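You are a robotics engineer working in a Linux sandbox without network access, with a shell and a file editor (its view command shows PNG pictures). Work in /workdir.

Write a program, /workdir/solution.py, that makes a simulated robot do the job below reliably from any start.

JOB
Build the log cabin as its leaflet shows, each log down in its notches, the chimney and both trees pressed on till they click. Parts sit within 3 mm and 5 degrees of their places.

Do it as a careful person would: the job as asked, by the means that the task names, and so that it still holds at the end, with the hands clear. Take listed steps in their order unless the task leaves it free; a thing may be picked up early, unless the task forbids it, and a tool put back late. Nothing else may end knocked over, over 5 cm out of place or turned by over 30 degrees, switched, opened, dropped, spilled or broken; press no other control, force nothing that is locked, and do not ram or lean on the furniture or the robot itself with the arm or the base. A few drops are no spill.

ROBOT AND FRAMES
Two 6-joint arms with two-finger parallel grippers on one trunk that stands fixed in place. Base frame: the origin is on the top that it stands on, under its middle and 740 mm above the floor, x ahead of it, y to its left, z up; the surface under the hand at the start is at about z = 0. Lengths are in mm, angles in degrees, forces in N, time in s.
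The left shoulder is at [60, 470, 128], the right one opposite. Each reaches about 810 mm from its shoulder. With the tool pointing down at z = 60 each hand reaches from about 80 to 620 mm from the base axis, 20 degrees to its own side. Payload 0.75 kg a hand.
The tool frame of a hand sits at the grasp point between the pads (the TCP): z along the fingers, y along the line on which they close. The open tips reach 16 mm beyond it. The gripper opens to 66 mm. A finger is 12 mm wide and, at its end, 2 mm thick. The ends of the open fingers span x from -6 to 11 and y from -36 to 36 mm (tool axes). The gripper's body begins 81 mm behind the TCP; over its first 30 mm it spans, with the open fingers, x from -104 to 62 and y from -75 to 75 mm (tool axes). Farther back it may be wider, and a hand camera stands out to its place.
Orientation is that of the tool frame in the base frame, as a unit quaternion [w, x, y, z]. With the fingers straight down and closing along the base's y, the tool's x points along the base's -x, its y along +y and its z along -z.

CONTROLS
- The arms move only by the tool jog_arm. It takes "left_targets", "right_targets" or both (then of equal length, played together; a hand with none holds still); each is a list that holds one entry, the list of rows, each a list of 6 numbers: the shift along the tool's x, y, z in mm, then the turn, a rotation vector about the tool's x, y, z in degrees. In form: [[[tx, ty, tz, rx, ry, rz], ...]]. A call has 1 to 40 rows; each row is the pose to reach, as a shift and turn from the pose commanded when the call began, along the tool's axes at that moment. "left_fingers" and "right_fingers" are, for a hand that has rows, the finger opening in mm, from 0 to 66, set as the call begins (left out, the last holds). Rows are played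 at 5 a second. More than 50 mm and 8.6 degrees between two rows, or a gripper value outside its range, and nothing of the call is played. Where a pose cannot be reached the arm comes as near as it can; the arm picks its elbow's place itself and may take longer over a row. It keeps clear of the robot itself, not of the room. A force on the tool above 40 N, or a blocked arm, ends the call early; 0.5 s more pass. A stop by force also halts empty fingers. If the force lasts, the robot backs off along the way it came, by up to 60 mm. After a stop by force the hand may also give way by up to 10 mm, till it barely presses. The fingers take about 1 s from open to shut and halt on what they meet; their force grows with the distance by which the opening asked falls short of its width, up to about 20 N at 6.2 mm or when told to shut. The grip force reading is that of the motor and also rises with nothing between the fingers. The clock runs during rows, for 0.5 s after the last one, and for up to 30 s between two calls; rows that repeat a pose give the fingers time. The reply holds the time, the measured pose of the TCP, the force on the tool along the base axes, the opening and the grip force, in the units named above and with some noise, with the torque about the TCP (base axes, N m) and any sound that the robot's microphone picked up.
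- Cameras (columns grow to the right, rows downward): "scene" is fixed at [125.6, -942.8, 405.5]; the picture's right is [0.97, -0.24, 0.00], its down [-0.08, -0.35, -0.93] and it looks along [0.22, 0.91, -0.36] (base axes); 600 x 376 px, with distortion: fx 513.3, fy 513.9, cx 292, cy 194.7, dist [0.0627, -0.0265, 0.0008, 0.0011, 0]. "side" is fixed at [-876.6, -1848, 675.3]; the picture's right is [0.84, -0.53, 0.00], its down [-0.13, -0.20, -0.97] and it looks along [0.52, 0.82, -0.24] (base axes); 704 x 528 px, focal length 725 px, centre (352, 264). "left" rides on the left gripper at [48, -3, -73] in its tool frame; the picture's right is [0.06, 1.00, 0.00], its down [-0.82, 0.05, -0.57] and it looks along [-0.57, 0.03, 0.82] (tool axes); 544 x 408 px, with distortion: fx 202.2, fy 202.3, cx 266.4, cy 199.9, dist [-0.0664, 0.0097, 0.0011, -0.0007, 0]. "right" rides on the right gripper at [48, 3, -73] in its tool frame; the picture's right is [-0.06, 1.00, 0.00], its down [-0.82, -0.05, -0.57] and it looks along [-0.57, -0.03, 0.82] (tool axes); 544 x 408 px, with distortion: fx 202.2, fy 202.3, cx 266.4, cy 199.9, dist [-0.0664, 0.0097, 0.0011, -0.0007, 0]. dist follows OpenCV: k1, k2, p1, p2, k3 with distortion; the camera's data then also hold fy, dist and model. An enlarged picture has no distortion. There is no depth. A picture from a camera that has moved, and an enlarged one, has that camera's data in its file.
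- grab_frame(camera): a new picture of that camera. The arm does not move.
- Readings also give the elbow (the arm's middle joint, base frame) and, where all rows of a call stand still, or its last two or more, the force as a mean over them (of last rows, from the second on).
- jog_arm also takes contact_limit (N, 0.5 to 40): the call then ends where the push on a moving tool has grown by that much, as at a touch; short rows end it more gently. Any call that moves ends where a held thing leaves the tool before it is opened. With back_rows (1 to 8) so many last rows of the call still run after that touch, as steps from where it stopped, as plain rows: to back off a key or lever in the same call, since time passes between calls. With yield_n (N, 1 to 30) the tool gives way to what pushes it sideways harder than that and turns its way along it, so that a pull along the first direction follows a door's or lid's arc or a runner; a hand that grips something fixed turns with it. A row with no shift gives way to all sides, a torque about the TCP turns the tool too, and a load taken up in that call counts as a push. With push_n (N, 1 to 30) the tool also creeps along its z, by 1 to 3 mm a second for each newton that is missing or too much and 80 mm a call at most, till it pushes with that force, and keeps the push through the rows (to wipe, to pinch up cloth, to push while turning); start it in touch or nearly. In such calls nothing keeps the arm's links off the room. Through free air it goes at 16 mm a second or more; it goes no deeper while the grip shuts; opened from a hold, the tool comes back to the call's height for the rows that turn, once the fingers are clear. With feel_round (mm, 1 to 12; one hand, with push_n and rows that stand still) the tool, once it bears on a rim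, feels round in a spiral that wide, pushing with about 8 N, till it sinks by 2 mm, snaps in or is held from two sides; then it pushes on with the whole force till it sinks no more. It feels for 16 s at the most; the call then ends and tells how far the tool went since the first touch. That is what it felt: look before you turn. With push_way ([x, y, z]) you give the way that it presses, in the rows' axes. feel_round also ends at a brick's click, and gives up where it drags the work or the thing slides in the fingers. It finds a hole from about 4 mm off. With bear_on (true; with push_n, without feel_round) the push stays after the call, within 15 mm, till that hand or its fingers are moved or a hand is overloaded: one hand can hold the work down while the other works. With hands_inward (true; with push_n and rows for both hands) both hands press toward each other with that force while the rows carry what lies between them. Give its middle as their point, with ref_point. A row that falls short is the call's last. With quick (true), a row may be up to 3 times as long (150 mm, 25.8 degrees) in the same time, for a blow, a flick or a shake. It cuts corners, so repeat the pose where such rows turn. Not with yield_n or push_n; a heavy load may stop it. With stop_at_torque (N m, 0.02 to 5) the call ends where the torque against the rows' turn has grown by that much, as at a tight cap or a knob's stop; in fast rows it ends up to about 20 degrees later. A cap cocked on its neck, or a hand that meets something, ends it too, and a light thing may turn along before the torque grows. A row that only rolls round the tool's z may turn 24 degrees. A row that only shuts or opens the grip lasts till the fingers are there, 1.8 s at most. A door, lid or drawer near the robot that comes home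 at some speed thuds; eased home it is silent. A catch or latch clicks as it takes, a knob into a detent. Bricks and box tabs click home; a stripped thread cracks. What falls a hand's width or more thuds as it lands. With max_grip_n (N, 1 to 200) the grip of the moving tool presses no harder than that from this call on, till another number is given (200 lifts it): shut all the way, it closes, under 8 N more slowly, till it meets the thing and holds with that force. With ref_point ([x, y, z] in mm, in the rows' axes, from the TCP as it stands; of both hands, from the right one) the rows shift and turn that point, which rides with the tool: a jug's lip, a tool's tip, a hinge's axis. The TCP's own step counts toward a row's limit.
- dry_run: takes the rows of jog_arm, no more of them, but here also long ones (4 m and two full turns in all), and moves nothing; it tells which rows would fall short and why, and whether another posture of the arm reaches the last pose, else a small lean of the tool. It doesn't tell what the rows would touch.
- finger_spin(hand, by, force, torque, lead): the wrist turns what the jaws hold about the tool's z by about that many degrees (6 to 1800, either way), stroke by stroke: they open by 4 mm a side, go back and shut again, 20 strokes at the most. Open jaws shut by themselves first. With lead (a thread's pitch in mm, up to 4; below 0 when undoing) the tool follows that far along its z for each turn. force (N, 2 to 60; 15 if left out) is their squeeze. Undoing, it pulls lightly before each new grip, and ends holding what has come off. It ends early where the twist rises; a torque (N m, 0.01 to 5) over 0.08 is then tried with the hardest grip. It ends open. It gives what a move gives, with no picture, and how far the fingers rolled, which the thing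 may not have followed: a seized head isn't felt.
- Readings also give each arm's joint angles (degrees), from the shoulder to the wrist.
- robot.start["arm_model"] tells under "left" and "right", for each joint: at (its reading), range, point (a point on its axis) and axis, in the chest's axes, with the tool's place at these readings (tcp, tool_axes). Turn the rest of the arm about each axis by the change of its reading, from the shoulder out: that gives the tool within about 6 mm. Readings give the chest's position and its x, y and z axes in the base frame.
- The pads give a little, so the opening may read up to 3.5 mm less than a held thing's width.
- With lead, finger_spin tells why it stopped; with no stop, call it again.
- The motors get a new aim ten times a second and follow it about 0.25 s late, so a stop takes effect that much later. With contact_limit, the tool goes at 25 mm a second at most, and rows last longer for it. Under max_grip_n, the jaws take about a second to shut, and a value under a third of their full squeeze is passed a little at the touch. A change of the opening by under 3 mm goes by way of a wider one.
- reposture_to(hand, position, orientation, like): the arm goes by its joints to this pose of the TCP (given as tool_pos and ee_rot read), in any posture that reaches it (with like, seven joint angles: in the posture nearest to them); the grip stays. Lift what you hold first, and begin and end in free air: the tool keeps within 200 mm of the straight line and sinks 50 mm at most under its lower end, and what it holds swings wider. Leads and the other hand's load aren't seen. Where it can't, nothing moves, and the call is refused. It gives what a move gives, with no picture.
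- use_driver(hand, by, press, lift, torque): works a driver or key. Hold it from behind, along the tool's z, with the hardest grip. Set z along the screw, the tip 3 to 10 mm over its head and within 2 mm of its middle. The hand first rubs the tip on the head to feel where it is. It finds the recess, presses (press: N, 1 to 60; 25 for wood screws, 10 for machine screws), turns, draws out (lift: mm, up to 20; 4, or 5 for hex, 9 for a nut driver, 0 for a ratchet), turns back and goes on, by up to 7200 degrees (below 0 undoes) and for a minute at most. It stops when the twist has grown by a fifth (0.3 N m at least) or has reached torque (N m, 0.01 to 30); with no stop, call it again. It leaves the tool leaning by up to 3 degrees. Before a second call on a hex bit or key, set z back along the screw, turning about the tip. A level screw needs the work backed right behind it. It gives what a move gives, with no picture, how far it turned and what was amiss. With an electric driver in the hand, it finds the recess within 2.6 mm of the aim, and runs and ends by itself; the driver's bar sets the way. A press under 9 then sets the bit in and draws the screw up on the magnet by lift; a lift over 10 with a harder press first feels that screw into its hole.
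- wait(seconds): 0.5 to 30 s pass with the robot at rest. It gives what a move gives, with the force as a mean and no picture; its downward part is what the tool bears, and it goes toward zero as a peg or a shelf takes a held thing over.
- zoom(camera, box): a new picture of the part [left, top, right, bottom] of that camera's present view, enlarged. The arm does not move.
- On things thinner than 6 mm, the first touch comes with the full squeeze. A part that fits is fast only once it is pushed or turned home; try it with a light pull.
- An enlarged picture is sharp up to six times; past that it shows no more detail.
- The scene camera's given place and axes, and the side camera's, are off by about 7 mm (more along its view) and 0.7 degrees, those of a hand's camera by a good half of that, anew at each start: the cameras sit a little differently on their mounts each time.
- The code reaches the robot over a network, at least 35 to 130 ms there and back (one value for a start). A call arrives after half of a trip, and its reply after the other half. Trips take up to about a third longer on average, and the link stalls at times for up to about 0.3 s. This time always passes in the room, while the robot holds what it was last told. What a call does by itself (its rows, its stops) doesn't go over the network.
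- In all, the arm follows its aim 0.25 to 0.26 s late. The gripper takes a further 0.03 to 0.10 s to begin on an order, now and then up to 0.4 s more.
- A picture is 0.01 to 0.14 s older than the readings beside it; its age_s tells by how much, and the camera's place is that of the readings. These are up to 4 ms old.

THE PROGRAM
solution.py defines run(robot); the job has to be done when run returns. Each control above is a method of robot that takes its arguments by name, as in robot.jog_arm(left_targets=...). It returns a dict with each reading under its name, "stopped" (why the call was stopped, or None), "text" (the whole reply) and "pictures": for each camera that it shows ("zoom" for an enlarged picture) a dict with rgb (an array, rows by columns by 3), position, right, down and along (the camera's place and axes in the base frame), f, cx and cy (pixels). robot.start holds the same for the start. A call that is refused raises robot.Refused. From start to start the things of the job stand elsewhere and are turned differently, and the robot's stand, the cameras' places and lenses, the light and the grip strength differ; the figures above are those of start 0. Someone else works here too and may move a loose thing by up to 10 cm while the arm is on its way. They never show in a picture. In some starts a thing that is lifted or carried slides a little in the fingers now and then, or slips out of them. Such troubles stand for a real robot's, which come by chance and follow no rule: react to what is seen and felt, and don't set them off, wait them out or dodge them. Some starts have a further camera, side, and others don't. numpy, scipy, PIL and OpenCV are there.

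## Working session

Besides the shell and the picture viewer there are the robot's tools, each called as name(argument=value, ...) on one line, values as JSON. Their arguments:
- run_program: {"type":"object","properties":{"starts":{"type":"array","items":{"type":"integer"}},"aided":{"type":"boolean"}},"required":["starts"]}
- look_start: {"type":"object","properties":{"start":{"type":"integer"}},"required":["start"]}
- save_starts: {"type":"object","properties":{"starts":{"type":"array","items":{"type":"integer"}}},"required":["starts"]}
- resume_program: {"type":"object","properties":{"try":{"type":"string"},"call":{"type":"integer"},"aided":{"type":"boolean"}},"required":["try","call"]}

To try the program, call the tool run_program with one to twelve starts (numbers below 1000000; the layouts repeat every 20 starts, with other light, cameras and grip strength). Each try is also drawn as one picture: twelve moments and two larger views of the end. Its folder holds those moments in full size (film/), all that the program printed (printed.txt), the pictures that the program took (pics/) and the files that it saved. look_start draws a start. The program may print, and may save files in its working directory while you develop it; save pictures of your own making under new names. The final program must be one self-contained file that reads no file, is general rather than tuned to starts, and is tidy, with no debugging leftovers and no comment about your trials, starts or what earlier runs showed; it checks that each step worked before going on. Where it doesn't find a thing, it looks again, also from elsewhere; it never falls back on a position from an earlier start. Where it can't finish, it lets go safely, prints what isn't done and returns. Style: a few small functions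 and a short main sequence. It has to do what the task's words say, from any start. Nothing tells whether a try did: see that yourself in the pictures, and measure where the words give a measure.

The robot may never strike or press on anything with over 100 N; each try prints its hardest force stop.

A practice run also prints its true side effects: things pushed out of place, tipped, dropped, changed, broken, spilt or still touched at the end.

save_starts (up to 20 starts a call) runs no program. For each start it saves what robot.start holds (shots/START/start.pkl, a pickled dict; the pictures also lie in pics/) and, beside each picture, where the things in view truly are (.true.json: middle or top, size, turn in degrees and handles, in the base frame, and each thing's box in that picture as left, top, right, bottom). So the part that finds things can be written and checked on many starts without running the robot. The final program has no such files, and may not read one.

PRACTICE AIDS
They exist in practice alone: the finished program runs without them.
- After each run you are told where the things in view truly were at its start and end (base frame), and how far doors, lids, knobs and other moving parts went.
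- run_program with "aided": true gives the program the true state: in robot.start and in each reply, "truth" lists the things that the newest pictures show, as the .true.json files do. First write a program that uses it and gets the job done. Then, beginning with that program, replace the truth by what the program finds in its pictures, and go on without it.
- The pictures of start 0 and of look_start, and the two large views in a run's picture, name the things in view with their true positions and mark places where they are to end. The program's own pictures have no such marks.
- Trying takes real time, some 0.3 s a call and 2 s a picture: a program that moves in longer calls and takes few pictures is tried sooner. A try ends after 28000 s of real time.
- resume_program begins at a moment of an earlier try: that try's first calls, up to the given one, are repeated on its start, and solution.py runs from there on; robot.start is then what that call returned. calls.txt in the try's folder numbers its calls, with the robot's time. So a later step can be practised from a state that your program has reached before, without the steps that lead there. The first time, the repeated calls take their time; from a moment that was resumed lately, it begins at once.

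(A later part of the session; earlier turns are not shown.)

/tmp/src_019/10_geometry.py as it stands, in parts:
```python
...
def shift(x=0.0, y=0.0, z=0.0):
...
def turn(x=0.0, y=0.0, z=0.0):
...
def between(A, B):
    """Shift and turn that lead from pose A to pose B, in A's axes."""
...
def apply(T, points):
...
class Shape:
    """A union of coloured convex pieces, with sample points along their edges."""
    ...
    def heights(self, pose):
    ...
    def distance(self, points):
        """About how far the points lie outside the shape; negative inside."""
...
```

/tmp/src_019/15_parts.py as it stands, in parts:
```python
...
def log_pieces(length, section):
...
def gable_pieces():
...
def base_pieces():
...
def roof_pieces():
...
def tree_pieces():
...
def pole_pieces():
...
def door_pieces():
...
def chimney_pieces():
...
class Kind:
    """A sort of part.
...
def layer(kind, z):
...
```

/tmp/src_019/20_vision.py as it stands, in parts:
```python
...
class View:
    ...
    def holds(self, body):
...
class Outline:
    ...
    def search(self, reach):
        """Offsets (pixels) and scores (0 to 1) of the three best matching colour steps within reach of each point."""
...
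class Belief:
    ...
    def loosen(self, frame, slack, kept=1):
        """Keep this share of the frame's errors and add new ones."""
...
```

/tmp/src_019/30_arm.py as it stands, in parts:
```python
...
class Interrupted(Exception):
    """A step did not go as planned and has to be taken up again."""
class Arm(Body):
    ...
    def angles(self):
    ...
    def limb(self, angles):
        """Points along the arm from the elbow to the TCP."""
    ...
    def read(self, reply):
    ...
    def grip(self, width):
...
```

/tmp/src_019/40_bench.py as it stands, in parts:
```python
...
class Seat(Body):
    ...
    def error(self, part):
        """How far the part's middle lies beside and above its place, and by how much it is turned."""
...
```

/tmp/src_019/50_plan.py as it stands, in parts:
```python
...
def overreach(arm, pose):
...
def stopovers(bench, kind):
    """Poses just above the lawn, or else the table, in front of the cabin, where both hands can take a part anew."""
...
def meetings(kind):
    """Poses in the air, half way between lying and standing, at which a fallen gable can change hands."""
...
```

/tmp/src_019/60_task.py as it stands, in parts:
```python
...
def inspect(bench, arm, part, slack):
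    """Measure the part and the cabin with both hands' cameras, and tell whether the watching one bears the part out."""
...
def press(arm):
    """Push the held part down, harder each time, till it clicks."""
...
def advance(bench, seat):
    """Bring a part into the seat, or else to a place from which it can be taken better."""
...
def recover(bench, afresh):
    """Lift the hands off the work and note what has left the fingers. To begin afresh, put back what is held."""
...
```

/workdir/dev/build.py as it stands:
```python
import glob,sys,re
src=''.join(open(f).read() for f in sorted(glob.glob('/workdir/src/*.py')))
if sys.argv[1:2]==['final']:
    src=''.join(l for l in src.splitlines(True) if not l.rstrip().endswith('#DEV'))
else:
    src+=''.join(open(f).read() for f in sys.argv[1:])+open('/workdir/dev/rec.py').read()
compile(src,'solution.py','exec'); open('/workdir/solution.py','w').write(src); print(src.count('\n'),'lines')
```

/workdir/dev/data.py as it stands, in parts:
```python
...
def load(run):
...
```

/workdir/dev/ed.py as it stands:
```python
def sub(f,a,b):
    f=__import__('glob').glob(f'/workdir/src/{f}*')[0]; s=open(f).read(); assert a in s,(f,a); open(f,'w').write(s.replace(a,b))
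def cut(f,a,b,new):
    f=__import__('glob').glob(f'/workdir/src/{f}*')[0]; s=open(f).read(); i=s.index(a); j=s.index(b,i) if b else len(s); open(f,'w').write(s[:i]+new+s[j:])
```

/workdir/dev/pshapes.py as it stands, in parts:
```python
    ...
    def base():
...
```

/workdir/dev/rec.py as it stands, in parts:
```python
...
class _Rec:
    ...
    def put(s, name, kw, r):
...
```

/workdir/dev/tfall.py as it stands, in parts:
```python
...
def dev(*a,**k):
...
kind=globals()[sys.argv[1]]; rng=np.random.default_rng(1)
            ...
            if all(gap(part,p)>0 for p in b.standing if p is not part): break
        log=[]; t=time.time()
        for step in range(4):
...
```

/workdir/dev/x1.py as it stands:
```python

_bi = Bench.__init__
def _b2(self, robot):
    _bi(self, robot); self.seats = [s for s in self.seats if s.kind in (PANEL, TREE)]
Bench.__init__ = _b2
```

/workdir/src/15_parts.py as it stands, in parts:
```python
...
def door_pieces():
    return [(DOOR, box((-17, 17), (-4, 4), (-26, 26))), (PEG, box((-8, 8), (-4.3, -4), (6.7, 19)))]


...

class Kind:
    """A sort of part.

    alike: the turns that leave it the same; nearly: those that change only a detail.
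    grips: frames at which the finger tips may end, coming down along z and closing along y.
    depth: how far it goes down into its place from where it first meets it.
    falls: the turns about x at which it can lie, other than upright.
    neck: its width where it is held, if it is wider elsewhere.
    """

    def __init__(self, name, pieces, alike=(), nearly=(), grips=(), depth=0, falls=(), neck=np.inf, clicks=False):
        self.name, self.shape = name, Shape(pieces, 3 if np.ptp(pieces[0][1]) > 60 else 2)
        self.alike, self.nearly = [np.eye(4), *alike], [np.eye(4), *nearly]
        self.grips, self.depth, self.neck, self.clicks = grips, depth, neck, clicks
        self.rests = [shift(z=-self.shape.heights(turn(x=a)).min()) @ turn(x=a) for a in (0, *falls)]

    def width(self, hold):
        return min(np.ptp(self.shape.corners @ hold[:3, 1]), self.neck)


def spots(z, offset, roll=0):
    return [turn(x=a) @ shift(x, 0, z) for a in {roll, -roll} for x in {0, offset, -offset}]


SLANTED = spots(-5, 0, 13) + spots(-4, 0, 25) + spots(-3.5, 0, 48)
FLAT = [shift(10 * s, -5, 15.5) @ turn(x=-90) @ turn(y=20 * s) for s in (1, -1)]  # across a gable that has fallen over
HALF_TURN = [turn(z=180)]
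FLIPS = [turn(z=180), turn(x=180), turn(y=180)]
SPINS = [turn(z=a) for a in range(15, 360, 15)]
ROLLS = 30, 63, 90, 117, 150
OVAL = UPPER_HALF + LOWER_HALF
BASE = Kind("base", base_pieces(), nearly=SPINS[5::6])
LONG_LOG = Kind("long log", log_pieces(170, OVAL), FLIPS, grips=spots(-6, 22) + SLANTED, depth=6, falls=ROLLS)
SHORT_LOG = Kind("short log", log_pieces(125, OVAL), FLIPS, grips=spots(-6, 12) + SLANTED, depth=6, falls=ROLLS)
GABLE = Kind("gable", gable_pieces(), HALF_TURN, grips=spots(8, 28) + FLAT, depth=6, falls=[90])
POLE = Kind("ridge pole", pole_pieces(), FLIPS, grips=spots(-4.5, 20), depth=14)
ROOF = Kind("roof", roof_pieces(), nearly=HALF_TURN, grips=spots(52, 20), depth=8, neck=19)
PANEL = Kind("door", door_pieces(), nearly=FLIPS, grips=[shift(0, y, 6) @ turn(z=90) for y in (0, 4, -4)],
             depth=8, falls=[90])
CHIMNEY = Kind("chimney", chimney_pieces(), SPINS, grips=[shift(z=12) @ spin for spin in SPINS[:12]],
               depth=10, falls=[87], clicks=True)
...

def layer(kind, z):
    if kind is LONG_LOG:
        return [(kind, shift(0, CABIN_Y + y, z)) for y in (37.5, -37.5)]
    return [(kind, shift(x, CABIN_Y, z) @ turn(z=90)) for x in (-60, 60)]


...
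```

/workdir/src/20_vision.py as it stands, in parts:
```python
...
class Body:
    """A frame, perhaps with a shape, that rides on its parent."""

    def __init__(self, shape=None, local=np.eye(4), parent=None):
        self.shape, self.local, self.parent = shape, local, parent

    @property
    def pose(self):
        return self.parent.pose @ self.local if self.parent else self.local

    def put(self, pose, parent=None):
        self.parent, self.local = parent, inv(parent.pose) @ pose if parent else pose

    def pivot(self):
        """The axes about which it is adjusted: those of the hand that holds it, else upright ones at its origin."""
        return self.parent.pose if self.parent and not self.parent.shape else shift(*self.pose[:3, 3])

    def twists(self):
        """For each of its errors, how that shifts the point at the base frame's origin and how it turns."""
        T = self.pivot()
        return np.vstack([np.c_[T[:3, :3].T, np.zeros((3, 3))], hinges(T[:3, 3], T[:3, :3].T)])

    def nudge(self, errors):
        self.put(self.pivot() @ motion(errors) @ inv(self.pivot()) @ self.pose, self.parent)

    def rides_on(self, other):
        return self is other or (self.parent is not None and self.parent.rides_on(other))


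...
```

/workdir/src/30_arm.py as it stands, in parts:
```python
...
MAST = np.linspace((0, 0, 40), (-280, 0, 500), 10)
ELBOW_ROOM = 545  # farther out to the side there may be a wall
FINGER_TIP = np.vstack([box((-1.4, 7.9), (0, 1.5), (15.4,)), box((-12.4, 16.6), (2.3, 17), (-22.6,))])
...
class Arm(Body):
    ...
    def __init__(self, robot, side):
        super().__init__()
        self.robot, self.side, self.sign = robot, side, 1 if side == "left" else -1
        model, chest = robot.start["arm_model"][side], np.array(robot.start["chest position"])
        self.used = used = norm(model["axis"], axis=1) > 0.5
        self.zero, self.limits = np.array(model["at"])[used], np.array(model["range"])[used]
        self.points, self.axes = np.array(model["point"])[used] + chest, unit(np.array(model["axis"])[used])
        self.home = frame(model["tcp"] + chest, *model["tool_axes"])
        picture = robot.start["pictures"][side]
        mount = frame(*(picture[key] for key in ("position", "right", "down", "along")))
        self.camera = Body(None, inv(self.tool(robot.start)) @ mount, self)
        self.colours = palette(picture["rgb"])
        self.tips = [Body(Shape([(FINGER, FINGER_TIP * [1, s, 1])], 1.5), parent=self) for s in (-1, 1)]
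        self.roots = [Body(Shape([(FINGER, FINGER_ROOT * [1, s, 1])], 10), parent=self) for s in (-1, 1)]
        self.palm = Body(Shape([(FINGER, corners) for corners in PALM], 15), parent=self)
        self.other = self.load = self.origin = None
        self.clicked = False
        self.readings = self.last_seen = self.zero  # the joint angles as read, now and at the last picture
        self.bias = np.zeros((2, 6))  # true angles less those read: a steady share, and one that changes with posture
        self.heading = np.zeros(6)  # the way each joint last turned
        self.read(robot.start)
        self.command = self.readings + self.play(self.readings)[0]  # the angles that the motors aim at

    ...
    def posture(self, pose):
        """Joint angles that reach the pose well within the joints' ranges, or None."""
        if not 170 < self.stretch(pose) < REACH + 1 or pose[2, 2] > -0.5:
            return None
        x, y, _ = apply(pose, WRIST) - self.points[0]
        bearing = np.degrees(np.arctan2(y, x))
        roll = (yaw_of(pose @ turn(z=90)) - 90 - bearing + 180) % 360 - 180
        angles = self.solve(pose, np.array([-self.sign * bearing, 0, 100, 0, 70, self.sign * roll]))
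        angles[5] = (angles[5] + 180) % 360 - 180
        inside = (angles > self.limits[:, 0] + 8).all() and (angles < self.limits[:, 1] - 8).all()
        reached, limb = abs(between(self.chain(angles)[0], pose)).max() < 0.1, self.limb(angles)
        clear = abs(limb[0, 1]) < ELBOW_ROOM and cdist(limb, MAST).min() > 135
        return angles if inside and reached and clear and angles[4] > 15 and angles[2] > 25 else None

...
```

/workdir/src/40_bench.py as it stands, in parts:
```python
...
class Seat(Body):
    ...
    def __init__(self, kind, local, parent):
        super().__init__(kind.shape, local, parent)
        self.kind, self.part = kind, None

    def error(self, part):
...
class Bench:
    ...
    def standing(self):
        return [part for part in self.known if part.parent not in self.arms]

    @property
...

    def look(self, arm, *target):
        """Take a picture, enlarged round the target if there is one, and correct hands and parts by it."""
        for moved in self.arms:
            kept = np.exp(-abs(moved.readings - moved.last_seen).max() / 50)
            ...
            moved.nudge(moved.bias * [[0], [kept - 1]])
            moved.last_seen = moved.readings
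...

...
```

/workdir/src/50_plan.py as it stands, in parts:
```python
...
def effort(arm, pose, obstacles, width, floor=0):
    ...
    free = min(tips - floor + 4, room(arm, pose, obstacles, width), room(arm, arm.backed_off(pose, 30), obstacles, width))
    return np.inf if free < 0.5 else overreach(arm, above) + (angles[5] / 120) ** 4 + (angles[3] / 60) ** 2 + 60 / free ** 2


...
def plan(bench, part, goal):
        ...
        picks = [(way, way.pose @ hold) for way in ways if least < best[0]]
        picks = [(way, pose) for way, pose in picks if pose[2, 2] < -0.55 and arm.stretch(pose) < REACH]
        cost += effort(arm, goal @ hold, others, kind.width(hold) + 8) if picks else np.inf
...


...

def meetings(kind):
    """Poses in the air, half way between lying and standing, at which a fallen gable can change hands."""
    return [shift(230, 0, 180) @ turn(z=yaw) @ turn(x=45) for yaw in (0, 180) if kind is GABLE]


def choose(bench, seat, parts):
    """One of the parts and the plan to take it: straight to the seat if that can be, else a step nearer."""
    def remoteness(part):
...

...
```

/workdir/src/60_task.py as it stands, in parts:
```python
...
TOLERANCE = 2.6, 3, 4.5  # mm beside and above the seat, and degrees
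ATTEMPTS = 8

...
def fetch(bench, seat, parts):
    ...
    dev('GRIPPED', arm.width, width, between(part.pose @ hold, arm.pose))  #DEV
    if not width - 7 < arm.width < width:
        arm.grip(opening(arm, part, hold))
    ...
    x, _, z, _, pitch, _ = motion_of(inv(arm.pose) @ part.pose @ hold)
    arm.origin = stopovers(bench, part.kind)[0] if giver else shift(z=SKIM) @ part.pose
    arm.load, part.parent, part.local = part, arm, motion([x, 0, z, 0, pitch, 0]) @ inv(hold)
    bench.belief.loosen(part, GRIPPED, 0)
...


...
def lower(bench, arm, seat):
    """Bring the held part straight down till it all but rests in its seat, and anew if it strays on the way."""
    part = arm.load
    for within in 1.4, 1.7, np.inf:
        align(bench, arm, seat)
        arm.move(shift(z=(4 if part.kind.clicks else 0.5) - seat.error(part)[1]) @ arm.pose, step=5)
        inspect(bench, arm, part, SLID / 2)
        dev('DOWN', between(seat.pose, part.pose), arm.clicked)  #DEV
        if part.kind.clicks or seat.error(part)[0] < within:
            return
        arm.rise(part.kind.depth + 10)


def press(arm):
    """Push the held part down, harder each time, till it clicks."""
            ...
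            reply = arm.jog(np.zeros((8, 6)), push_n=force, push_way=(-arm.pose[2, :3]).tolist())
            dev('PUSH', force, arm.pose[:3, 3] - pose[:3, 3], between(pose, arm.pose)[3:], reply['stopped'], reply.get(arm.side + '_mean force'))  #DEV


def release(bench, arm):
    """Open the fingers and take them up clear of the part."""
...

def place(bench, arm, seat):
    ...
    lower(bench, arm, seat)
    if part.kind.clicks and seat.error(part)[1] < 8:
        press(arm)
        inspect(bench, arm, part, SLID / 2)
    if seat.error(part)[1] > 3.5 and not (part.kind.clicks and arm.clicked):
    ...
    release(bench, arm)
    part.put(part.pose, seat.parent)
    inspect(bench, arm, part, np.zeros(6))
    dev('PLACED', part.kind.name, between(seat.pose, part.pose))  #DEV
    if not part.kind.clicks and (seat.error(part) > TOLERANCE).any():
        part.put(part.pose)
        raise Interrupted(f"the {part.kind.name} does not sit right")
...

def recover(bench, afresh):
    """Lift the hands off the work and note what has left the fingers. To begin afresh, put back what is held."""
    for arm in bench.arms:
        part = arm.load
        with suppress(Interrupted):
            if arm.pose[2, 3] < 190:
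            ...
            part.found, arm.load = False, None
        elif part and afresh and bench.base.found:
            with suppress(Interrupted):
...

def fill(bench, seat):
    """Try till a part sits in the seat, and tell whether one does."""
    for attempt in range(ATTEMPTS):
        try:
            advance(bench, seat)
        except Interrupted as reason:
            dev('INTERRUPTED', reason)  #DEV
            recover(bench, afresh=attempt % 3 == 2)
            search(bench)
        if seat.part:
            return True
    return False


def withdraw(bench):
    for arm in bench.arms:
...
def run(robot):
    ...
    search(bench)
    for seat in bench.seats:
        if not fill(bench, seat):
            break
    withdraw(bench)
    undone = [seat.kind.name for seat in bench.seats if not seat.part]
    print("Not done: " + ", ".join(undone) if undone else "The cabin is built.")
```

```bash
cd /workdir; export OMP_NUM_THREADS=1; python3 - <<'E'
exec(open('dev/ed.py').read())
# parts
sub('15','''    return [(DOOR, box((-17, 17), (-4, 4), (-26, 26))), (PEG, box((-8, 8), (-4.3, -4), (6.7, 19)))]''','''    return [(DOOR, box((-17, 17), (-4, 4), (-26, 26))), (PEG, box((-8, 8), (-4.3, 4.3), (6.7, 19)))]''')
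cut('15','class Kind:','def layer','''class Kind:
    """A sort of part.

    alike: the turns that leave it the same; nearly: those that change only a detail.
    grips: frames at which the finger tips may end, coming down along z and closing along y.
    depth: how far it goes down into its place from where it first meets it.
    falls: the turns about x at which it can lie, other than upright.
    """

    def __init__(self, name, pieces, alike=(), nearly=(), grips=(), depth=0, falls=(), clicks=False):
        self.name, self.shape = name, Shape(pieces, 3 if np.ptp(pieces[0][1]) > 60 else 2)
        self.alike, self.nearly = [np.eye(4), *alike], [np.eye(4), *nearly]
        self.grips, self.depth, self.clicks = grips, depth, clicks
        self.rests = [shift(z=-self.shape.heights(turn(x=a)).min()) @ turn(x=a) for a in (0, *falls)]

    def width(self, hold):
        """How wide it is between the pads of a hand that has this pose on it."""
        probes = box((-1, 3, 8), np.arange(-33, 33, 0.5), (-4, 2, 8, 14))
        return np.ptp(probes[self.shape.distance(apply(hold, probes)) < 0.25, 1])


def spots(z, offset, roll=0):
    return [turn(x=a) @ shift(x, 0, z) for a in {roll, -roll} for x in {0, offset, -offset}]


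def by_the_foot(y, z):
    """The grip across the lower end of a part that has fallen over, which leaves its top to the other hand."""
    return [shift(0, y, z) @ turn(x=-105) @ turn(z=90)]


SLANTED = spots(-5, 0, 13) + spots(-4, 0, 25) + spots(-3.5, 0, 48)
FLAT = [shift(10 * s, -5, 15.5) @ turn(x=-90) @ turn(y=20 * s) for s in (1, -1)]  # across a gable that has fallen over
HALF_TURN = [turn(z=180)]
FLIPS = [turn(z=180), turn(x=180), turn(y=180)]
SPINS = [turn(z=a) for a in range(15, 360, 15)]
ROLLS = 30, 63, 90, 117, 150
OVAL = UPPER_HALF + LOWER_HALF
BASE = Kind("base", base_pieces(), nearly=SPINS[5::6])
LONG_LOG = Kind("long log", log_pieces(170, OVAL), FLIPS, grips=spots(-6, 22) + SLANTED, depth=6, falls=ROLLS)
SHORT_LOG = Kind("short log", log_pieces(125, OVAL), FLIPS, grips=spots(-6, 12) + SLANTED, depth=6, falls=ROLLS)
GABLE = Kind("gable", gable_pieces(), HALF_TURN, grips=spots(8, 28) + FLAT, depth=6, falls=[90])
POLE = Kind("ridge pole", pole_pieces(), FLIPS, grips=spots(-4.5, 20), depth=14)
ROOF = Kind("roof", roof_pieces(), nearly=HALF_TURN, grips=spots(52, 20), depth=8)
PANEL = Kind("door", door_pieces(), HALF_TURN, nearly=[turn(y=180)], depth=8, falls=[90],
             grips=[shift(0, y, 6) @ turn(z=90) for y in (0, 4, -4)] + by_the_foot(-3, -12))
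CHIMNEY = Kind("chimney", chimney_pieces(), SPINS, depth=10, falls=[87], clicks=True,
               grips=[shift(z=12) @ spin for spin in SPINS[:12]] + by_the_foot(-6, 4))
TREE = Kind("tree", tree_pieces(), SPINS, depth=10, falls=[104], clicks=True,
            grips=[shift(z=9) @ spin for spin in SPINS[:12]] + by_the_foot(-6, 4))


''')
# arm
sub('30','ELBOW_ROOM = 545  # farther out to the side there may be a wall','ELBOW_ROOM, SIDE_ROOM = 545, 612  # for the arm\'s axis and the hand\'s corners; farther out there may be a wall')
sub('30','''        clear = abs(limb[0, 1]) < ELBOW_ROOM and cdist(limb, MAST).min() > 135
''','''        clear = (abs(limb[0, 1]) < ELBOW_ROOM and abs(apply(pose, self.palm.shape.corners)[:, 1]).max() < SIDE_ROOM
                 and cdist(limb, MAST).min() > 135)
''')
sub('30','''        self.clicked = False
''','''        self.clicked = False
        self.mishaps = []  # the joint angles at which a step has failed
''')
# plan
sub('50','''    return np.inf if free < 0.5 else overreach(arm, above) + (angles[5] / 120) ** 4 + (angles[3] / 60) ** 2 + 60 / free ** 2
''','''    strain = overreach(arm, above) + (angles[5] / 120) ** 4 + (angles[3] / 60) ** 2
    failures = sum(abs(angles - mishap).max() < 12 for mishap in arm.mishaps)
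    return np.inf if free < 0.5 else strain + 3 * failures + 60 / free ** 2
''')
cut('50','def meetings','def choose','''def meetings(kind):
    """Poses in the air, half way between lying and standing, at which a part that is held on its side changes hands."""
    sideways = kind.grips[-1][2, 2] < 0.1
    return [shift(230, 0, 200) @ turn(z=yaw) @ turn(x=50) for yaw in (0, 180) if sideways]


''')
# task
sub('60','if not width - 7 < arm.width < width:','if not width - 7 < arm.width < width + 1.5:')
cut('60','def press','def release','''def press(arm, astray):
    """Push the held part down, harder each time, till it clicks. If it has missed its peg, feel round for that first."""
    pushes = [{"push_n": 8, "feel_round": 4}] * int(astray) + [{"push_n": force} for force in (8, 11, 14)]
    for push in pushes:
        if not arm.clicked:
            pose = arm.pose  #DEV
            reply = arm.jog(np.zeros((8, 6)), push_way=(-arm.pose[2, :3]).tolist(), **push)
            dev('PUSH', push, arm.pose[:3, 3] - pose[:3, 3], between(pose, arm.pose)[3:], reply.get(arm.side + '_mean force'))  #DEV
    arm.jog(np.zeros((2, 6)))


''')
sub('60','reply = arm.jog(np.zeros((8, 6)), push_way','arm.jog(np.zeros((8, 6)), push_way')
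sub('60',", reply.get(arm.side + '_mean force'))  #DEV",")  #DEV")
sub('60','''    if part.kind.clicks and seat.error(part)[1] < 8:
        press(arm)
''','''    if part.kind.clicks and seat.error(part)[0] < 3.5:
        press(arm, astray=seat.error(part)[1] > 8.3)
''')
sub('60','''        if part.kind.clicks or seat.error(part)[0] < within:
            return
''','''        aside, above, _ = seat.error(part)
        if aside < within or (part.kind.clicks and above < 8.3):
            return
''')
sub('60','''        part = arm.load
        with suppress(Interrupted):
            if arm.pose[2, 3] < 190:''','''        part = arm.load
        arm.mishaps.append(arm.angles)
        with suppress(Interrupted):
            if arm.pose[2, 3] < 190:''')
E
grep -h GRIPPED runs/019*/dev.txt | awk '{print $5, $4}' | sort -n | awk '{if($1!=p){if(p)print p,lo,hi; p=$1; lo=$2}; hi=$2} END{print p,lo,hi}'
cat > /tmp/t.py <<'E'
exec(open('/workdir/dev/lib.py').read())
for k in dict.fromkeys(k for k,_ in LEAFLET): t=time.time(); print(k.name,sorted({k.width(h) for h,_ in holds(k)}),time.time()-t)
E
python3 /tmp/t.py | sed 's/np.float64//g'
(python3 dev/tfall.py GABLE 0 1 2 3; python3 dev/tfall.py CHIMNEY 0 1 2 ) > /tmp/a.txt 2>&1 &
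(python3 dev/tfall.py PANEL 0 1 2 3; python3 dev/tfall.py TREE 0 1 2 ) > /tmp/b.txt 2>&1; wait; cat /tmp/a.txt /tmp/b.txt | cut -c1-200
```

```text
14.00 12.20 12.60
19 17.00 17.50
20.74 17.90 18.30
20.88 17.70 17.70
20.97 17.40 18.10
21.44 20.50 21.00
22.00 16.80 21.00
29.84 28.30 29.00
29.96 28.20 28.80
34.00 32.80 33.10
long log [(21.0), (22.0), (23.0)] 0.20418906211853027
short log [(21.0), (22.0), (23.0)] 0.20693516731262207
gable [(19.0), (53.5), (54.0), (54.5), (55.0)] 0.15001702308654785
ridge pole [(13.0), (14.0)] 0.048302650451660156
door [(34.0)] 0.07073163986206055
roof [(17.0)] 0.07170557975769043
chimney [(17.0), (18.0), (20.0), (21.0)] 0.24848437309265137
tree [(17.0), (18.0), (29.5), (30.0)] 0.41715025901794434
0 10 l:meet>r:stop>l:seat(2) l:meet>r:stop>l:seat(2) l:meet>r:stop>l:seat(2) l:meet>r:stop>l:seat(2) l:meet>r:stop>l:seat(2) l:meet>r:stop>l:seat(2)
0 11 r:meet>l:seat(1) r:meet>l:seat(1) r:meet>l:seat(2) r:meet>l:seat(1) r:meet>l:seat(1) r:meet>l:seat(2)
1 10 l:meet>r:stop>l:seat(2) l:meet>r:stop>l:seat(2) l:meet>r:stop>l:seat(2) l:meet>r:stop>l:seat(2) l:meet>r:stop>l:seat(2) l:meet>r:stop>l:seat(2)
1 11 r:meet>l:seat(2) r:meet>l:seat(2) r:meet>l:seat(2) r:meet>l:seat(2) r:meet>l:seat(1) r:meet>l:seat(1)
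2 10 l:meet>r:stop>l:seat(2) l:meet>r:stop>l:seat(2) l:meet>r:stop>l:seat(2) l:meet>r:stop>l:seat(2) l:meet>r:stop>l:seat(2) l:meet>r:stop>l:seat(2)
2 11 r:meet>l:seat(1) r:meet>l:seat(1) r:meet>l:seat(1) r:meet>l:seat(1) r:meet>l:seat(1) r:meet>l:seat(1)
3 10 l:meet>r:stop>l:seat(2) l:meet>r:stop>l:seat(2) l:meet>r:stop>l:seat(2) l:meet>r:stop>l:seat(2) l:meet>r:stop>l:seat(2) l:meet>r:stop>l:seat(2)
3 11 r:meet>l:seat(1) r:meet>l:seat(1) r:meet>l:seat(1) r:meet>l:seat(1) r:meet>l:seat(1) r:meet>l:seat(1)
0 15 r:meet>l:seat(20) r:seat(3) r:meet>l:seat(15) r:seat(3) r:meet>l:seat(29) r:seat(3)
1 15 r:seat(4) r:meet>l:seat(16) r:seat(4) r:meet>l:seat(17) r:meet>l:seat(13) r:seat(4)
2 15 r:seat(3) r:meet>l:seat(15) r:seat(2) r:seat(2) r:seat(3) r:meet>l:seat(24)
0 13 FAIL(6) r:meet>l:seat(4) r:seat(0) r:stop>l:seat(6) r:meet>l:stop>l:seat(13) r:seat(0)
1 13 r:meet>l:stop>l:seat(11) FAIL(3) r:seat(0) r:meet>l:seat(6) r:meet>l:stop>l:seat(9) r:seat(0)
2 13 r:meet>l:seat(5) r:seat(0) r:seat(0) r:meet>l:seat(3) r:meet>l:seat(3) r:seat(0)
3 13 r:meet>FAIL(11) r:meet>l:seat(2) r:seat(0) r:seat(0) r:meet>FAIL(9) r:meet>l:seat(2)
0 16 r:meet>l:seat(14) r:meet>l:seat(15) r:meet>l:seat(18) r:meet>l:seat(13) r:meet>l:seat(12) r:meet>l:seat(15)
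0 17 r:meet>l:seat(13) r:meet>l:seat(13) r:meet>l:seat(7) r:meet>l:seat(11) r:meet>l:seat(7) r:meet>l:seat(11)
1 16 r:meet>l:seat(9) r:meet>l:seat(16) r:meet>l:seat(9) r:meet>l:seat(15) r:meet>l:seat(14) r:meet>l:seat(16)
1 17 r:meet>l:seat(7) r:meet>l:seat(8) r:meet>l:seat(11) r:meet>l:seat(13) r:meet>l:seat(15) r:meet>l:seat(17)
2 16 r:meet>l:seat(13) r:meet>l:seat(12) r:meet>l:seat(12) r:meet>l:seat(13) r:meet>l:seat(18) r:meet>l:seat(9)
2 17 r:meet>l:seat(14) r:meet>l:seat(6) r:meet>l:seat(6) r:meet>l:seat(9) r:meet>l:seat(9) r:meet>l:seat(7)
```

```bash
cd /workdir; export OMP_NUM_THREADS=1; sed -i 's/        log=\[\]; t=time.time()/        log=[]; t=time.time(); dev("AT",part.pose[:3,3],"top",part.pose[:3,2],"gap",min(gap(part,p) for p in b.standing if p is not part))/' dev/tfall.py; python3 dev/tfall.py PANEL 0 3 v | cut -c1-180
```

```text
AT [320 -93.8 13.3] top [-1 .06 .00] gap 10.41
AT [317 -115 13.3] top [.97 .23 .00] gap 20
PLAN door 191.77 right hold [-.00 13 -11.9] z [.00 .71 -.71] x [-.00 -.71 -.71] [57 21 102 -4 54 46] [61 1 105 34 38 -49]
PLAN door 5.85 left hold [.00 -1.84 22.5] z [.17 -.02 -.98] x [-.98 .10 -.17] [62 3 98 25 45 140] [65 25 87 -10 63 63]
AT [333 -153 13.3] top [1 -.05 -.00] gap 20
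PLAN door 26.48 right hold [-.00 -10.7 17] z [.76 -.08 -.64] x [.64 -.07 .77] [36 43 72 24 97 -145] [83 46 64 -52 76 -75]
AT [314 -130 13.3] top [-.98 .22 -.00] gap 20
PLAN door 204.09 right hold [-.00 9.33 -8.38] z [.81 -.09 -.57] x [-.57 .06 -.82] [68 22 109 -46 52 -70] [88 50 64 -56 80 112]
PLAN door 3.58 left hold [.00 -3 23.2] z [.34 -.04 -.94] x [-.93 .10 -.34] [74 20 97 -22 57 79] [69 23 92 -21 58 73]
AT [347 -123 13.3] top [-.97 .24 .00] gap 20
PLAN door 192.78 right hold [-.00 12.8 -10.9] z [.00 .57 -.82] x [-.00 -.82 -.57] [51 26 93 -5 59 -112] [63 5 96 20 49 -36]
PLAN door 3.14 left hold [.00 7.25 21.4] z [.00 -.00 -1] x [-.99 .10 -.00] [60 -1 109 43 34 122] [65 25 85 .00 70 59]
PLAN door 3.14 left hold [-.00 -7.25 21.4] z [-.00 .00 -1] x [-.99 .10 .00] [60 -1 109 43 34 122] [65 25 85 .00 70 59]
PLAN door 2.51 left hold [-.00 -7.25 21.4] z [.00 .00 -1] x [.10 .99 .00] [60 -1 109 43 34 122] [66 26 85 -.00 70 -30]
PLAN door 2.51 left hold [.00 7.25 21.4] z [-.00 -.00 -1] x [.10 .99 -.00] [60 -1 109 43 34 122] [66 26 85 -.00 70 -30]
PLAN door 3.58 left hold [.00 -3 23.2] z [.34 -.04 -.94] x [-.93 .10 -.34] [74 20 97 -22 57 79] [69 23 92 -21 58 73]
AT [317 -102 13.3] top [-.09 -1 .00] gap 10.99
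PLAN door 26.19 right hold [-.00 -10.7 17] z [.76 -.08 -.64] x [.64 -.07 .77] [43 15 124 72 27 -104] [83 46 64 -52 76 -75]
0 13 FAIL(5) r:meet>l:seat(3) r:seat(0) r:stop>l:seat(5) r:meet>l:stop>l:seat(10) r:seat(0)
AT [337 -154 13.3] top [-.98 .18 .00] gap 20
PLAN door 192.92 right hold [-.00 12.8 -10.9] z [.00 .57 -.82] x [-.00 -.82 -.57] [49 21 101 -5 55 -117] [63 5 96 20 49 -36]
PLAN door 3.08 left hold [-.00 -7.25 21.4] z [.00 .00 -1] x [.99 .10 .00] [60 -1 109 43 34 122] [67 29 79 -.00 72 -107]
PLAN door 3.08 left hold [.00 7.25 21.4] z [-.00 -.00 -1] x [.99 .10 -.00] [60 -1 109 43 34 122] [67 29 79 -.00 72 -107]
PLAN door 2.50 left hold [-.00 -7.25 21.4] z [-.00 .00 -1] x [-.10 .99 .00] [60 -1 109 43 34 122] [66 31 76 -.00 73 -18]
PLAN door 2.50 left hold [.00 7.25 21.4] z [.00 -.00 -1] x [-.10 .99 -.00] [60 -1 109 43 34 122] [66 31 76 -.00 73 -18]
PLAN door 3.50 right hold [.00 -3 23.2] z [.34 .04 -.94] x [-.93 -.10 -.34] [75 35 72 -20 67 76] [71 38 66 -19 68 71]
AT [322 -115 13.3] top [.83 -.56 .00] gap 6.87
PLAN door 25.99 right hold [-.00 -10.7 17] z [.76 .08 -.64] x [.64 .07 .77] [36 34 89 38 76 -126] [81 37 82 -58 61 -75]
AT [338 -104 13.3] top [.99 -.17 -.00] gap 5.72
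PLAN door 26.21 right hold [-.00 -10.7 17] z [.76 .08 -.64] x [.64 .07 .77] [39 48 63 29 97 -135] [81 37 82 -58 61 -75]
AT [332 -146 13.3] top [-.97 .25 -.00] gap 20
PLAN door 192.77 right hold [-.00 12.8 -10.9] z [.00 .57 -.82] x [-.00 -.82 -.57] [51 22 100 -6 56 -112] [63 5 96 20 49 -36]
PLAN door 3.08 left hold [-.00 -7.25 21.4] z [.00 .00 -1] x [.99 .10 .00] [60 -1 109 43 34 122] [67 29 79 -.00 72 -107]
PLAN door 3.08 left hold [.00 7.25 21.4] z [-.00 -.00 -1] x [.99 .10 -.00] [60 -1 109 43 34 122] [67 29 79 -.00 72 -107]
PLAN door 2.50 left hold [-.00 -7.25 21.4] z [-.00 .00 -1] x [-.10 .99 .00] [60 -1 109 43 34 122] [66 31 76 -.00 73 -18]
PLAN door 2.50 left hold [.00 7.25 21.4] z [.00 -.00 -1] x [-.10 .99 -.00] [60 -1 109 43 34 122] [66 31 76 -.00 73 -18]
PLAN door 3.50 right hold [.00 -3 23.2] z [.34 .04 -.94] x [-.93 -.10 -.34] [75 35 72 -20 67 76] [71 38 66 -19 68 71]
AT [342 -145 13.3] top [-.80 .60 .00] gap 20
PLAN door 192.25 right hold [-.00 13 -11.9] z [.00 .71 -.71] x [-.00 -.71 -.71] [45 24 97 6 60 -101] [61 1 105 34 38 -49]
PLAN door 5.93 left hold [.00 -1.84 22.5] z [.17 .02 -.98] x [-.98 -.10 -.17] [62 2 98 25 45 140] [65 30 79 -10 69 75]
AT [335 -103 13.3] top [1 -.02 .00] gap 7.42
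3 13 r:meet>l:stop>r:seat(8) r:seat(0) r:seat(0) r:meet>l:stop>r:seat(9) r:meet>l:seat(6) FAIL(2)
```

```bash
cd /workdir; export OMP_NUM_THREADS=1; python3 - <<'E'
exec(open('dev/ed.py').read())
sub('30','pose[2, 2] > -0.5:','pose[2, 2] > -0.4:')
sub('50','pose[2, 2] < -0.55 and','pose[2, 2] < -0.4 and')
sub('50','turn(x=50)','turn(x=45)')
E
(python3 dev/tfall.py GABLE 0 1 ; python3 dev/tfall.py CHIMNEY 0 v ;python3 dev/tfall.py TREE 0 v) > /tmp/a.txt 2>&1 &
(python3 dev/tfall.py PANEL 0 1 2 3 4 5 6;  ) > /tmp/b.txt 2>&1; wait; cat /tmp/a.txt /tmp/b.txt | grep -v "^AT"| cut -c1-200 | uniq
```

```text
0 10 l:meet>r:stop>l:seat(2) l:meet>r:stop>l:seat(2) l:meet>r:stop>l:seat(3) l:meet>r:stop>l:seat(2) l:meet>r:stop>l:seat(3) l:meet>r:stop>l:seat(2)
0 11 r:meet>l:seat(1) r:meet>l:seat(1) r:meet>l:seat(2) r:meet>l:seat(1) r:meet>l:seat(1) r:meet>l:seat(1)
1 10 l:meet>r:stop>l:seat(2) l:meet>r:stop>l:seat(2) l:meet>r:stop>l:seat(2) l:meet>r:stop>l:seat(2) l:meet>r:stop>l:seat(2) l:meet>r:stop>l:seat(2)
1 11 r:meet>l:seat(1) r:meet>l:seat(1) r:meet>l:seat(1) r:meet>l:seat(1) r:meet>l:seat(1) r:meet>l:seat(2)
PLAN chimney 194.73 right hold [.00 8.03 -3.13] z [.00 .87 -.50] x [.00 .50 .87] [45 6 127 23 37 114] [60 1 114 72 28 94]
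PLAN chimney 3.63 left hold [.71 .71 29.2] z [.22 -.27 -.94] x [-.59 .73 -.34] [72 -3 108 -15 28 90] [60 27 63 -3 71 10]
PLAN chimney 14.99 right hold [-.00 -6.35 24.7] z [.64 -.07 -.77] x [.76 -.08 .64] [44 34 93 16 97 -163] [73 30 65 -40 79 -95]
PLAN chimney 196.41 right hold [-.00 9.76 5.06] z [.00 .64 -.77] x [-.00 -.77 -.64] [46 11 118 17 58 141] [63 5 96 24 45 -39]
PLAN chimney 7.31 left hold [.71 .71 29.2] z [.22 -.27 -.94] x [-.59 .73 -.34] [58 -3 117 82 29 -96] [60 27 63 -3 71 10]
PLAN chimney 11.22 right hold [2.17 -1.25 27.9] z [.45 .62 -.64] x [-.38 -.52 -.77] [38 27 101 37 70 51] [60 9 101 -14 20 17]
PLAN chimney 191.35 right hold [-.00 9.98 4.11] z [.00 .77 -.64] x [-.00 -.64 -.77] [48 14 112 10 53 -92] [61 2 105 41 34 -55]
PLAN chimney 5.64 left hold [.71 .71 29.2] z [.22 -.27 -.94] x [-.59 .73 -.34] [72 -3 108 -15 28 90] [60 27 63 -3 71 10]
PLAN chimney 11.21 right hold [2.17 -1.25 27.9] z [.45 .62 -.64] x [-.38 -.52 -.77] [32 22 110 37 68 48] [60 9 101 -14 20 17]
0 15 r:meet>l:seat(33) r:seat(3) r:meet>l:seat(20) r:seat(5) r:meet>l:seat(39) r:seat(4)
PLAN tree 200.23 left hold [.00 10.3 -1.41] z [.00 -.64 -.77] x [-.00 -.77 .64] [79 49 53 -19 62 14] [63 4 98 25 44 140]
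PLAN tree 190.20 right hold [-.00 9.98 4.11] z [.00 .77 -.64] x [-.00 -.64 -.77] [72 16 109 -21 55 -26] [61 2 105 41 34 -55]
PLAN tree 6.45 left hold [.00 1 26.2] z [.34 -.04 -.94] x [-.93 .10 -.34] [58 -2 117 83 29 -97] [69 12 115 -25 47 78]
PLAN tree 190.62 right hold [-.00 9.98 4.11] z [.00 .77 -.64] x [-.00 -.64 -.77] [63 11 116 8 36 101] [61 2 105 41 34 -55]
PLAN tree 6.45 left hold [.00 1 26.2] z [.34 -.04 -.94] x [-.93 .10 -.34] [58 -2 117 83 29 -97] [69 12 115 -25 47 78]
PLAN tree 200.23 left hold [-.00 9.06 5.98] z [.00 -.50 -.87] x [-.00 .87 -.50] [79 40 73 -33 50 -83] [65 9 87 14 57 -30]
PLAN tree 191.10 right hold [-.00 9.98 4.11] z [.00 .77 -.64] x [-.00 -.64 -.77] [63 13 113 -2 36 -118] [61 2 105 41 34 -55]
PLAN tree 6.45 left hold [.00 1 26.2] z [.34 -.04 -.94] x [-.93 .10 -.34] [58 -2 117 83 29 -97] [69 12 115 -25 47 78]
PLAN tree 211.41 left hold [-.00 9.98 4.11] z [.00 -.77 -.64] x [-.00 .64 -.77] [77 49 51 -17 82 -26] [61 2 105 41 34 -55]
PLAN tree 195.58 right hold [.00 10.3 -1.41] z [.00 .64 -.77] x [.00 .77 .64] [64 16 108 6 37 -16] [63 4 98 25 44 140]
PLAN tree 5.08 left hold [-.00 -5.11 23.9] z [.34 -.04 -.94] x [.93 -.10 .34] [65 10 82 11 65 -27] [69 11 116 -25 47 -100]
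PLAN tree 193.50 left hold [-.00 9.72 3.15] z [.00 -.87 -.50] x [-.00 .50 -.87] [84 51 51 -29 81 6] [60 1 113 69 28 -83]
PLAN tree 191.62 right hold [.00 8.03 -3.13] z [.00 .87 -.50] x [.00 .50 .87] [81 19 109 -37 50 9] [60 1 114 72 28 94]
PLAN tree 3.47 left hold [-.00 -5.11 23.9] z [.34 -.04 -.94] x [.93 -.10 .34] [65 10 82 11 65 -27] [69 11 116 -25 47 -100]
PLAN tree 193.48 left hold [-.00 9.98 4.11] z [.00 -.77 -.64] x [-.00 .64 -.77] [78 34 83 -27 40 -58] [61 2 105 41 34 -55]
PLAN tree 192.59 right hold [.00 10.3 -1.41] z [.00 .64 -.77] x [.00 .77 .64] [63 12 117 7 28 24] [63 4 98 25 44 140]
PLAN tree 5.08 left hold [-.00 -5.11 23.9] z [.34 -.04 -.94] x [.93 -.10 .34] [65 10 82 11 65 -27] [69 11 116 -25 47 -100]
0 16 r:meet>l:seat(28) r:meet>l:seat(16) r:meet>l:seat(21) r:meet>l:seat(19) r:meet>l:seat(13) r:meet>l:seat(16)
PLAN tree 190.24 right hold [-.00 9.98 4.11] z [.00 .77 -.64] x [-.00 -.64 -.77] [55 14 111 11 55 86] [61 2 105 41 34 -55]
PLAN tree 6.41 left hold [.00 1 26.2] z [.34 -.04 -.94] x [-.93 .10 -.34] [58 -2 117 83 29 -97] [77 34 77 -21 63 79]
PLAN tree 190.12 right hold [-.00 9.98 4.11] z [.00 .77 -.64] x [-.00 -.64 -.77] [59 14 110 11 58 74] [61 2 105 41 34 -55]
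PLAN tree 6.41 left hold [.00 1 26.2] z [.34 -.04 -.94] x [-.93 .10 -.34] [58 -2 117 83 29 -97] [77 34 77 -21 63 79]
PLAN tree 197.08 left hold [-.00 9.98 4.11] z [.00 -.77 -.64] x [-.00 .64 -.77] [83 45 68 -46 38 -36] [61 2 105 41 34 -55]
PLAN tree 190.99 right hold [.00 8.03 -3.13] z [.00 .87 -.50] x [.00 .50 .87] [61 11 115 1 55 23] [60 1 114 72 28 94]
PLAN tree 3.42 left hold [-.00 -5.11 23.9] z [.34 -.04 -.94] x [.93 -.10 .34] [65 10 82 11 65 -27] [77 34 78 -21 63 -100]
PLAN tree 200.61 left hold [-.00 9.72 3.15] z [.00 -.87 -.50] x [-.00 .50 -.87] [77 56 47 -3 33 99] [60 1 113 69 28 -83]
PLAN tree 189.97 right hold [-.00 9.98 4.11] z [.00 .77 -.64] x [-.00 -.64 -.77] [51 5 124 7 58 38] [61 2 105 41 34 -55]
PLAN tree 6.41 left hold [.00 1 26.2] z [.34 -.04 -.94] x [-.93 .10 -.34] [58 -2 117 83 29 -97] [77 34 77 -21 63 79]
PLAN tree 197.00 left hold [-.00 9.98 4.11] z [.00 -.77 -.64] x [-.00 .64 -.77] [83 49 62 -40 35 -48] [61 2 105 41 34 -55]
PLAN tree 190.99 right hold [.00 8.03 -3.13] z [.00 .87 -.50] x [.00 .50 .87] [61 6 122 1 53 29] [60 1 114 72 28 94]
PLAN tree 3.42 left hold [-.00 -5.11 23.9] z [.34 -.04 -.94] x [.93 -.10 .34] [65 10 82 11 65 -27] [77 34 78 -21 63 -100]
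PLAN tree 197.02 left hold [-.00 9.76 5.06] z [.00 -.64 -.77] x [-.00 .77 -.64] [81 40 74 -34 44 -61] [63 5 96 24 45 -39]
PLAN tree 191.19 right hold [-.00 9.98 4.11] z [.00 .77 -.64] x [-.00 -.64 -.77] [68 13 112 -9 49 -126] [61 2 105 41 34 -55]
PLAN tree 6.41 left hold [.00 1 26.2] z [.34 -.04 -.94] x [-.93 .10 -.34] [58 -2 117 83 29 -97] [77 34 77 -21 63 79]
0 17 r:meet>l:seat(13) r:meet>l:seat(13) r:meet>l:seat(10) r:meet>l:seat(17) r:meet>l:seat(12) r:meet>l:seat(15)
0 13 FAIL(7) r:meet>l:seat(3) r:seat(1) r:stop>l:seat(7) r:meet>l:seat(8) r:seat(0)
1 13 r:meet>l:seat(4) FAIL(4) r:seat(1) r:meet>l:seat(8) r:meet>l:seat(4) r:seat(0)
2 13 r:meet>l:seat(6) r:seat(0) r:seat(0) r:meet>l:seat(3) r:meet>l:seat(3) r:seat(0)
3 13 r:meet>l:seat(4) r:meet>l:seat(2) r:seat(0) r:seat(0) r:meet>l:seat(4) r:meet>l:seat(3)
4 13 r:meet>l:seat(3) r:meet>l:seat(2) r:seat(0) r:seat(1) r:meet>l:seat(4) r:seat(1)
5 13 r:meet>l:seat(4) FAIL(3) r:meet>l:seat(3) r:meet>l:seat(4) r:meet>l:seat(5) r:meet>l:seat(4)
6 13 r:meet>l:seat(4) FAIL(1) r:seat(0) r:seat(1) r:meet>l:seat(4) r:seat(1)
```

```bash
cd /workdir; export OMP_NUM_THREADS=1; python3 - <<'E'
exec(open('dev/ed.py').read())
cut('60','def fill','def withdraw','''def fill(bench, seat):
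    """Try till a part sits in the seat, and tell whether one does."""
    while not seat.part and seat.attempts < ATTEMPTS:
        seat.attempts += 1
        try:
            advance(bench, seat)
        except Interrupted as reason:
            dev('INTERRUPTED', reason)  #DEV
            recover(bench)
            search(bench)
    return bool(seat.part)


''')
sub('60','''def recover(bench, afresh):
    """Lift the hands off the work and note what has left the fingers. To begin afresh, put back what is held."""
    for arm in bench.arms:
        part = arm.load
''','''def recover(bench):
    """Lift the hands off the work and note what has left the fingers. Give up a hold that has failed three times."""
    for arm in bench.arms:
        part, arm.failures = arm.load, arm.failures + 1
''')
sub('60','elif part and afresh and bench.base.found:','elif part and arm.failures >= 3 and bench.base.found:')
sub('60','''    arm.origin = stopovers(bench, part.kind)[0] if giver else shift(z=SKIM) @ part.pose
''','''    arm.origin, arm.failures = stopovers(bench, part.kind)[0] if giver else shift(z=SKIM) @ part.pose, 0
''')
sub('60','ATTEMPTS = 8','ATTEMPTS = 14')
sub('60','''    for seat in bench.seats:
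        if not fill(bench, seat):
            break
    withdraw(bench)
    undone = [seat.kind.name for seat in bench.seats if not seat.part]
    print("Not done: " + ", ".join(undone) if undone else "The cabin is built.")''','''    while bench.empty and fill(bench, bench.empty[0]):
        review(bench)
    withdraw(bench)
    print("Not done: " + ", ".join(seat.kind.name for seat in bench.empty) if bench.empty else "The cabin is built.")''')
sub('60','def withdraw','''def review(bench):
    """Take up again each step whose part has been pushed out of its place, unless other parts rest on it by now."""
    for seat in bench.uppermost:
        if (seat.error(seat.part) > TOLERANCE).any():
            dev('REOPENED', seat.kind.name, seat.error(seat.part))  #DEV
            seat.vacate()


def withdraw''')
sub('60','''    part.put(part.pose, seat.parent)
    inspect(bench, arm, part, np.zeros(6))
''','''    part.put(part.pose, seat.parent)
    if seat.parent is not bench.base:
        bench.belief.loosen(seat.parent, NUDGED * LEVEL / 3)
    inspect(bench, arm, part, np.zeros(6))
''')
sub('30','''        self.clicked = False
''','''        self.clicked, self.failures = False, 0
''')
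sub('40','''        self.kind, self.part = kind, None
''','''        self.kind, self.part, self.attempts = kind, None, 0

    def vacate(self):
        self.part.put(self.part.pose)
        self.part = None
''')
sub('40','''        return [part for part in self.known if part.parent not in self.arms]
''','''        return [part for part in self.known if not any(map(part.rides_on, self.arms))]
''')
sub('40','''    def look(self''','''    @property
    def empty(self):
        return [seat for seat in self.seats if not seat.part]

    @property
    def uppermost(self):
        """The seats of the cabin's top layer."""
        filled = [seat for seat in self.seats if seat.part and not seat.kind.clicks]
        tops = [seat.shape.heights(seat.local).max() for seat in filled]
        return [seat for seat, top in zip(filled, tops) if top > max(tops) - 0.1]

    def look(self''')
E
cat > dev/x2.py <<'E'

# forced drops
DROPS = {'door': 1, 'tree': 2, 'gable': 2, 'chimney': 1, 'ridge pole': 1, 'roof': 1, 'long log': 1, 'short log': 1}
_follow, _fill, _due, _rng = Arm.follow, fill, [], []
def fill(bench, seat):
    if not _rng: _rng.append(np.random.default_rng(int(abs(bench.arms[0].colours.sum()) * 1e3)))
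    share = DROPS.get(seat.kind.name, 0) / sum(k is seat.kind for k, _ in LEAFLET)
    _due[:] = [1] if _rng[0].random() < share and not seat.attempts else []
    ok = _fill(bench, seat)
    if not ok and seat.kind in (PANEL, TREE, CHIMNEY):
        print('FAILED', seat.kind.name); withdraw(bench); bench.seats.remove(seat)
        for p in bench.missing: bench.parts.remove(p)
        return True
    return ok
def _f2(self, path, fingers=None, trust=0.0):
    if not (_due and self.load and len(path) > 7): return _follow(self, path, fingers, trust)
    _due.clear(); k = _rng[0].integers(1, len(path)); _follow(self, path[:k], None, 1)
    self.grip(self.width + 8); self.grip(0)
    raise Interrupted(f'FORCED DROP {self.load.kind.name} at {self.pose[:3, 3].round()} width {self.width}')
Arm.follow = _f2
E
python3 dev/build.py dev/x1.py dev/x2.py
```

```text
1617 lines
```

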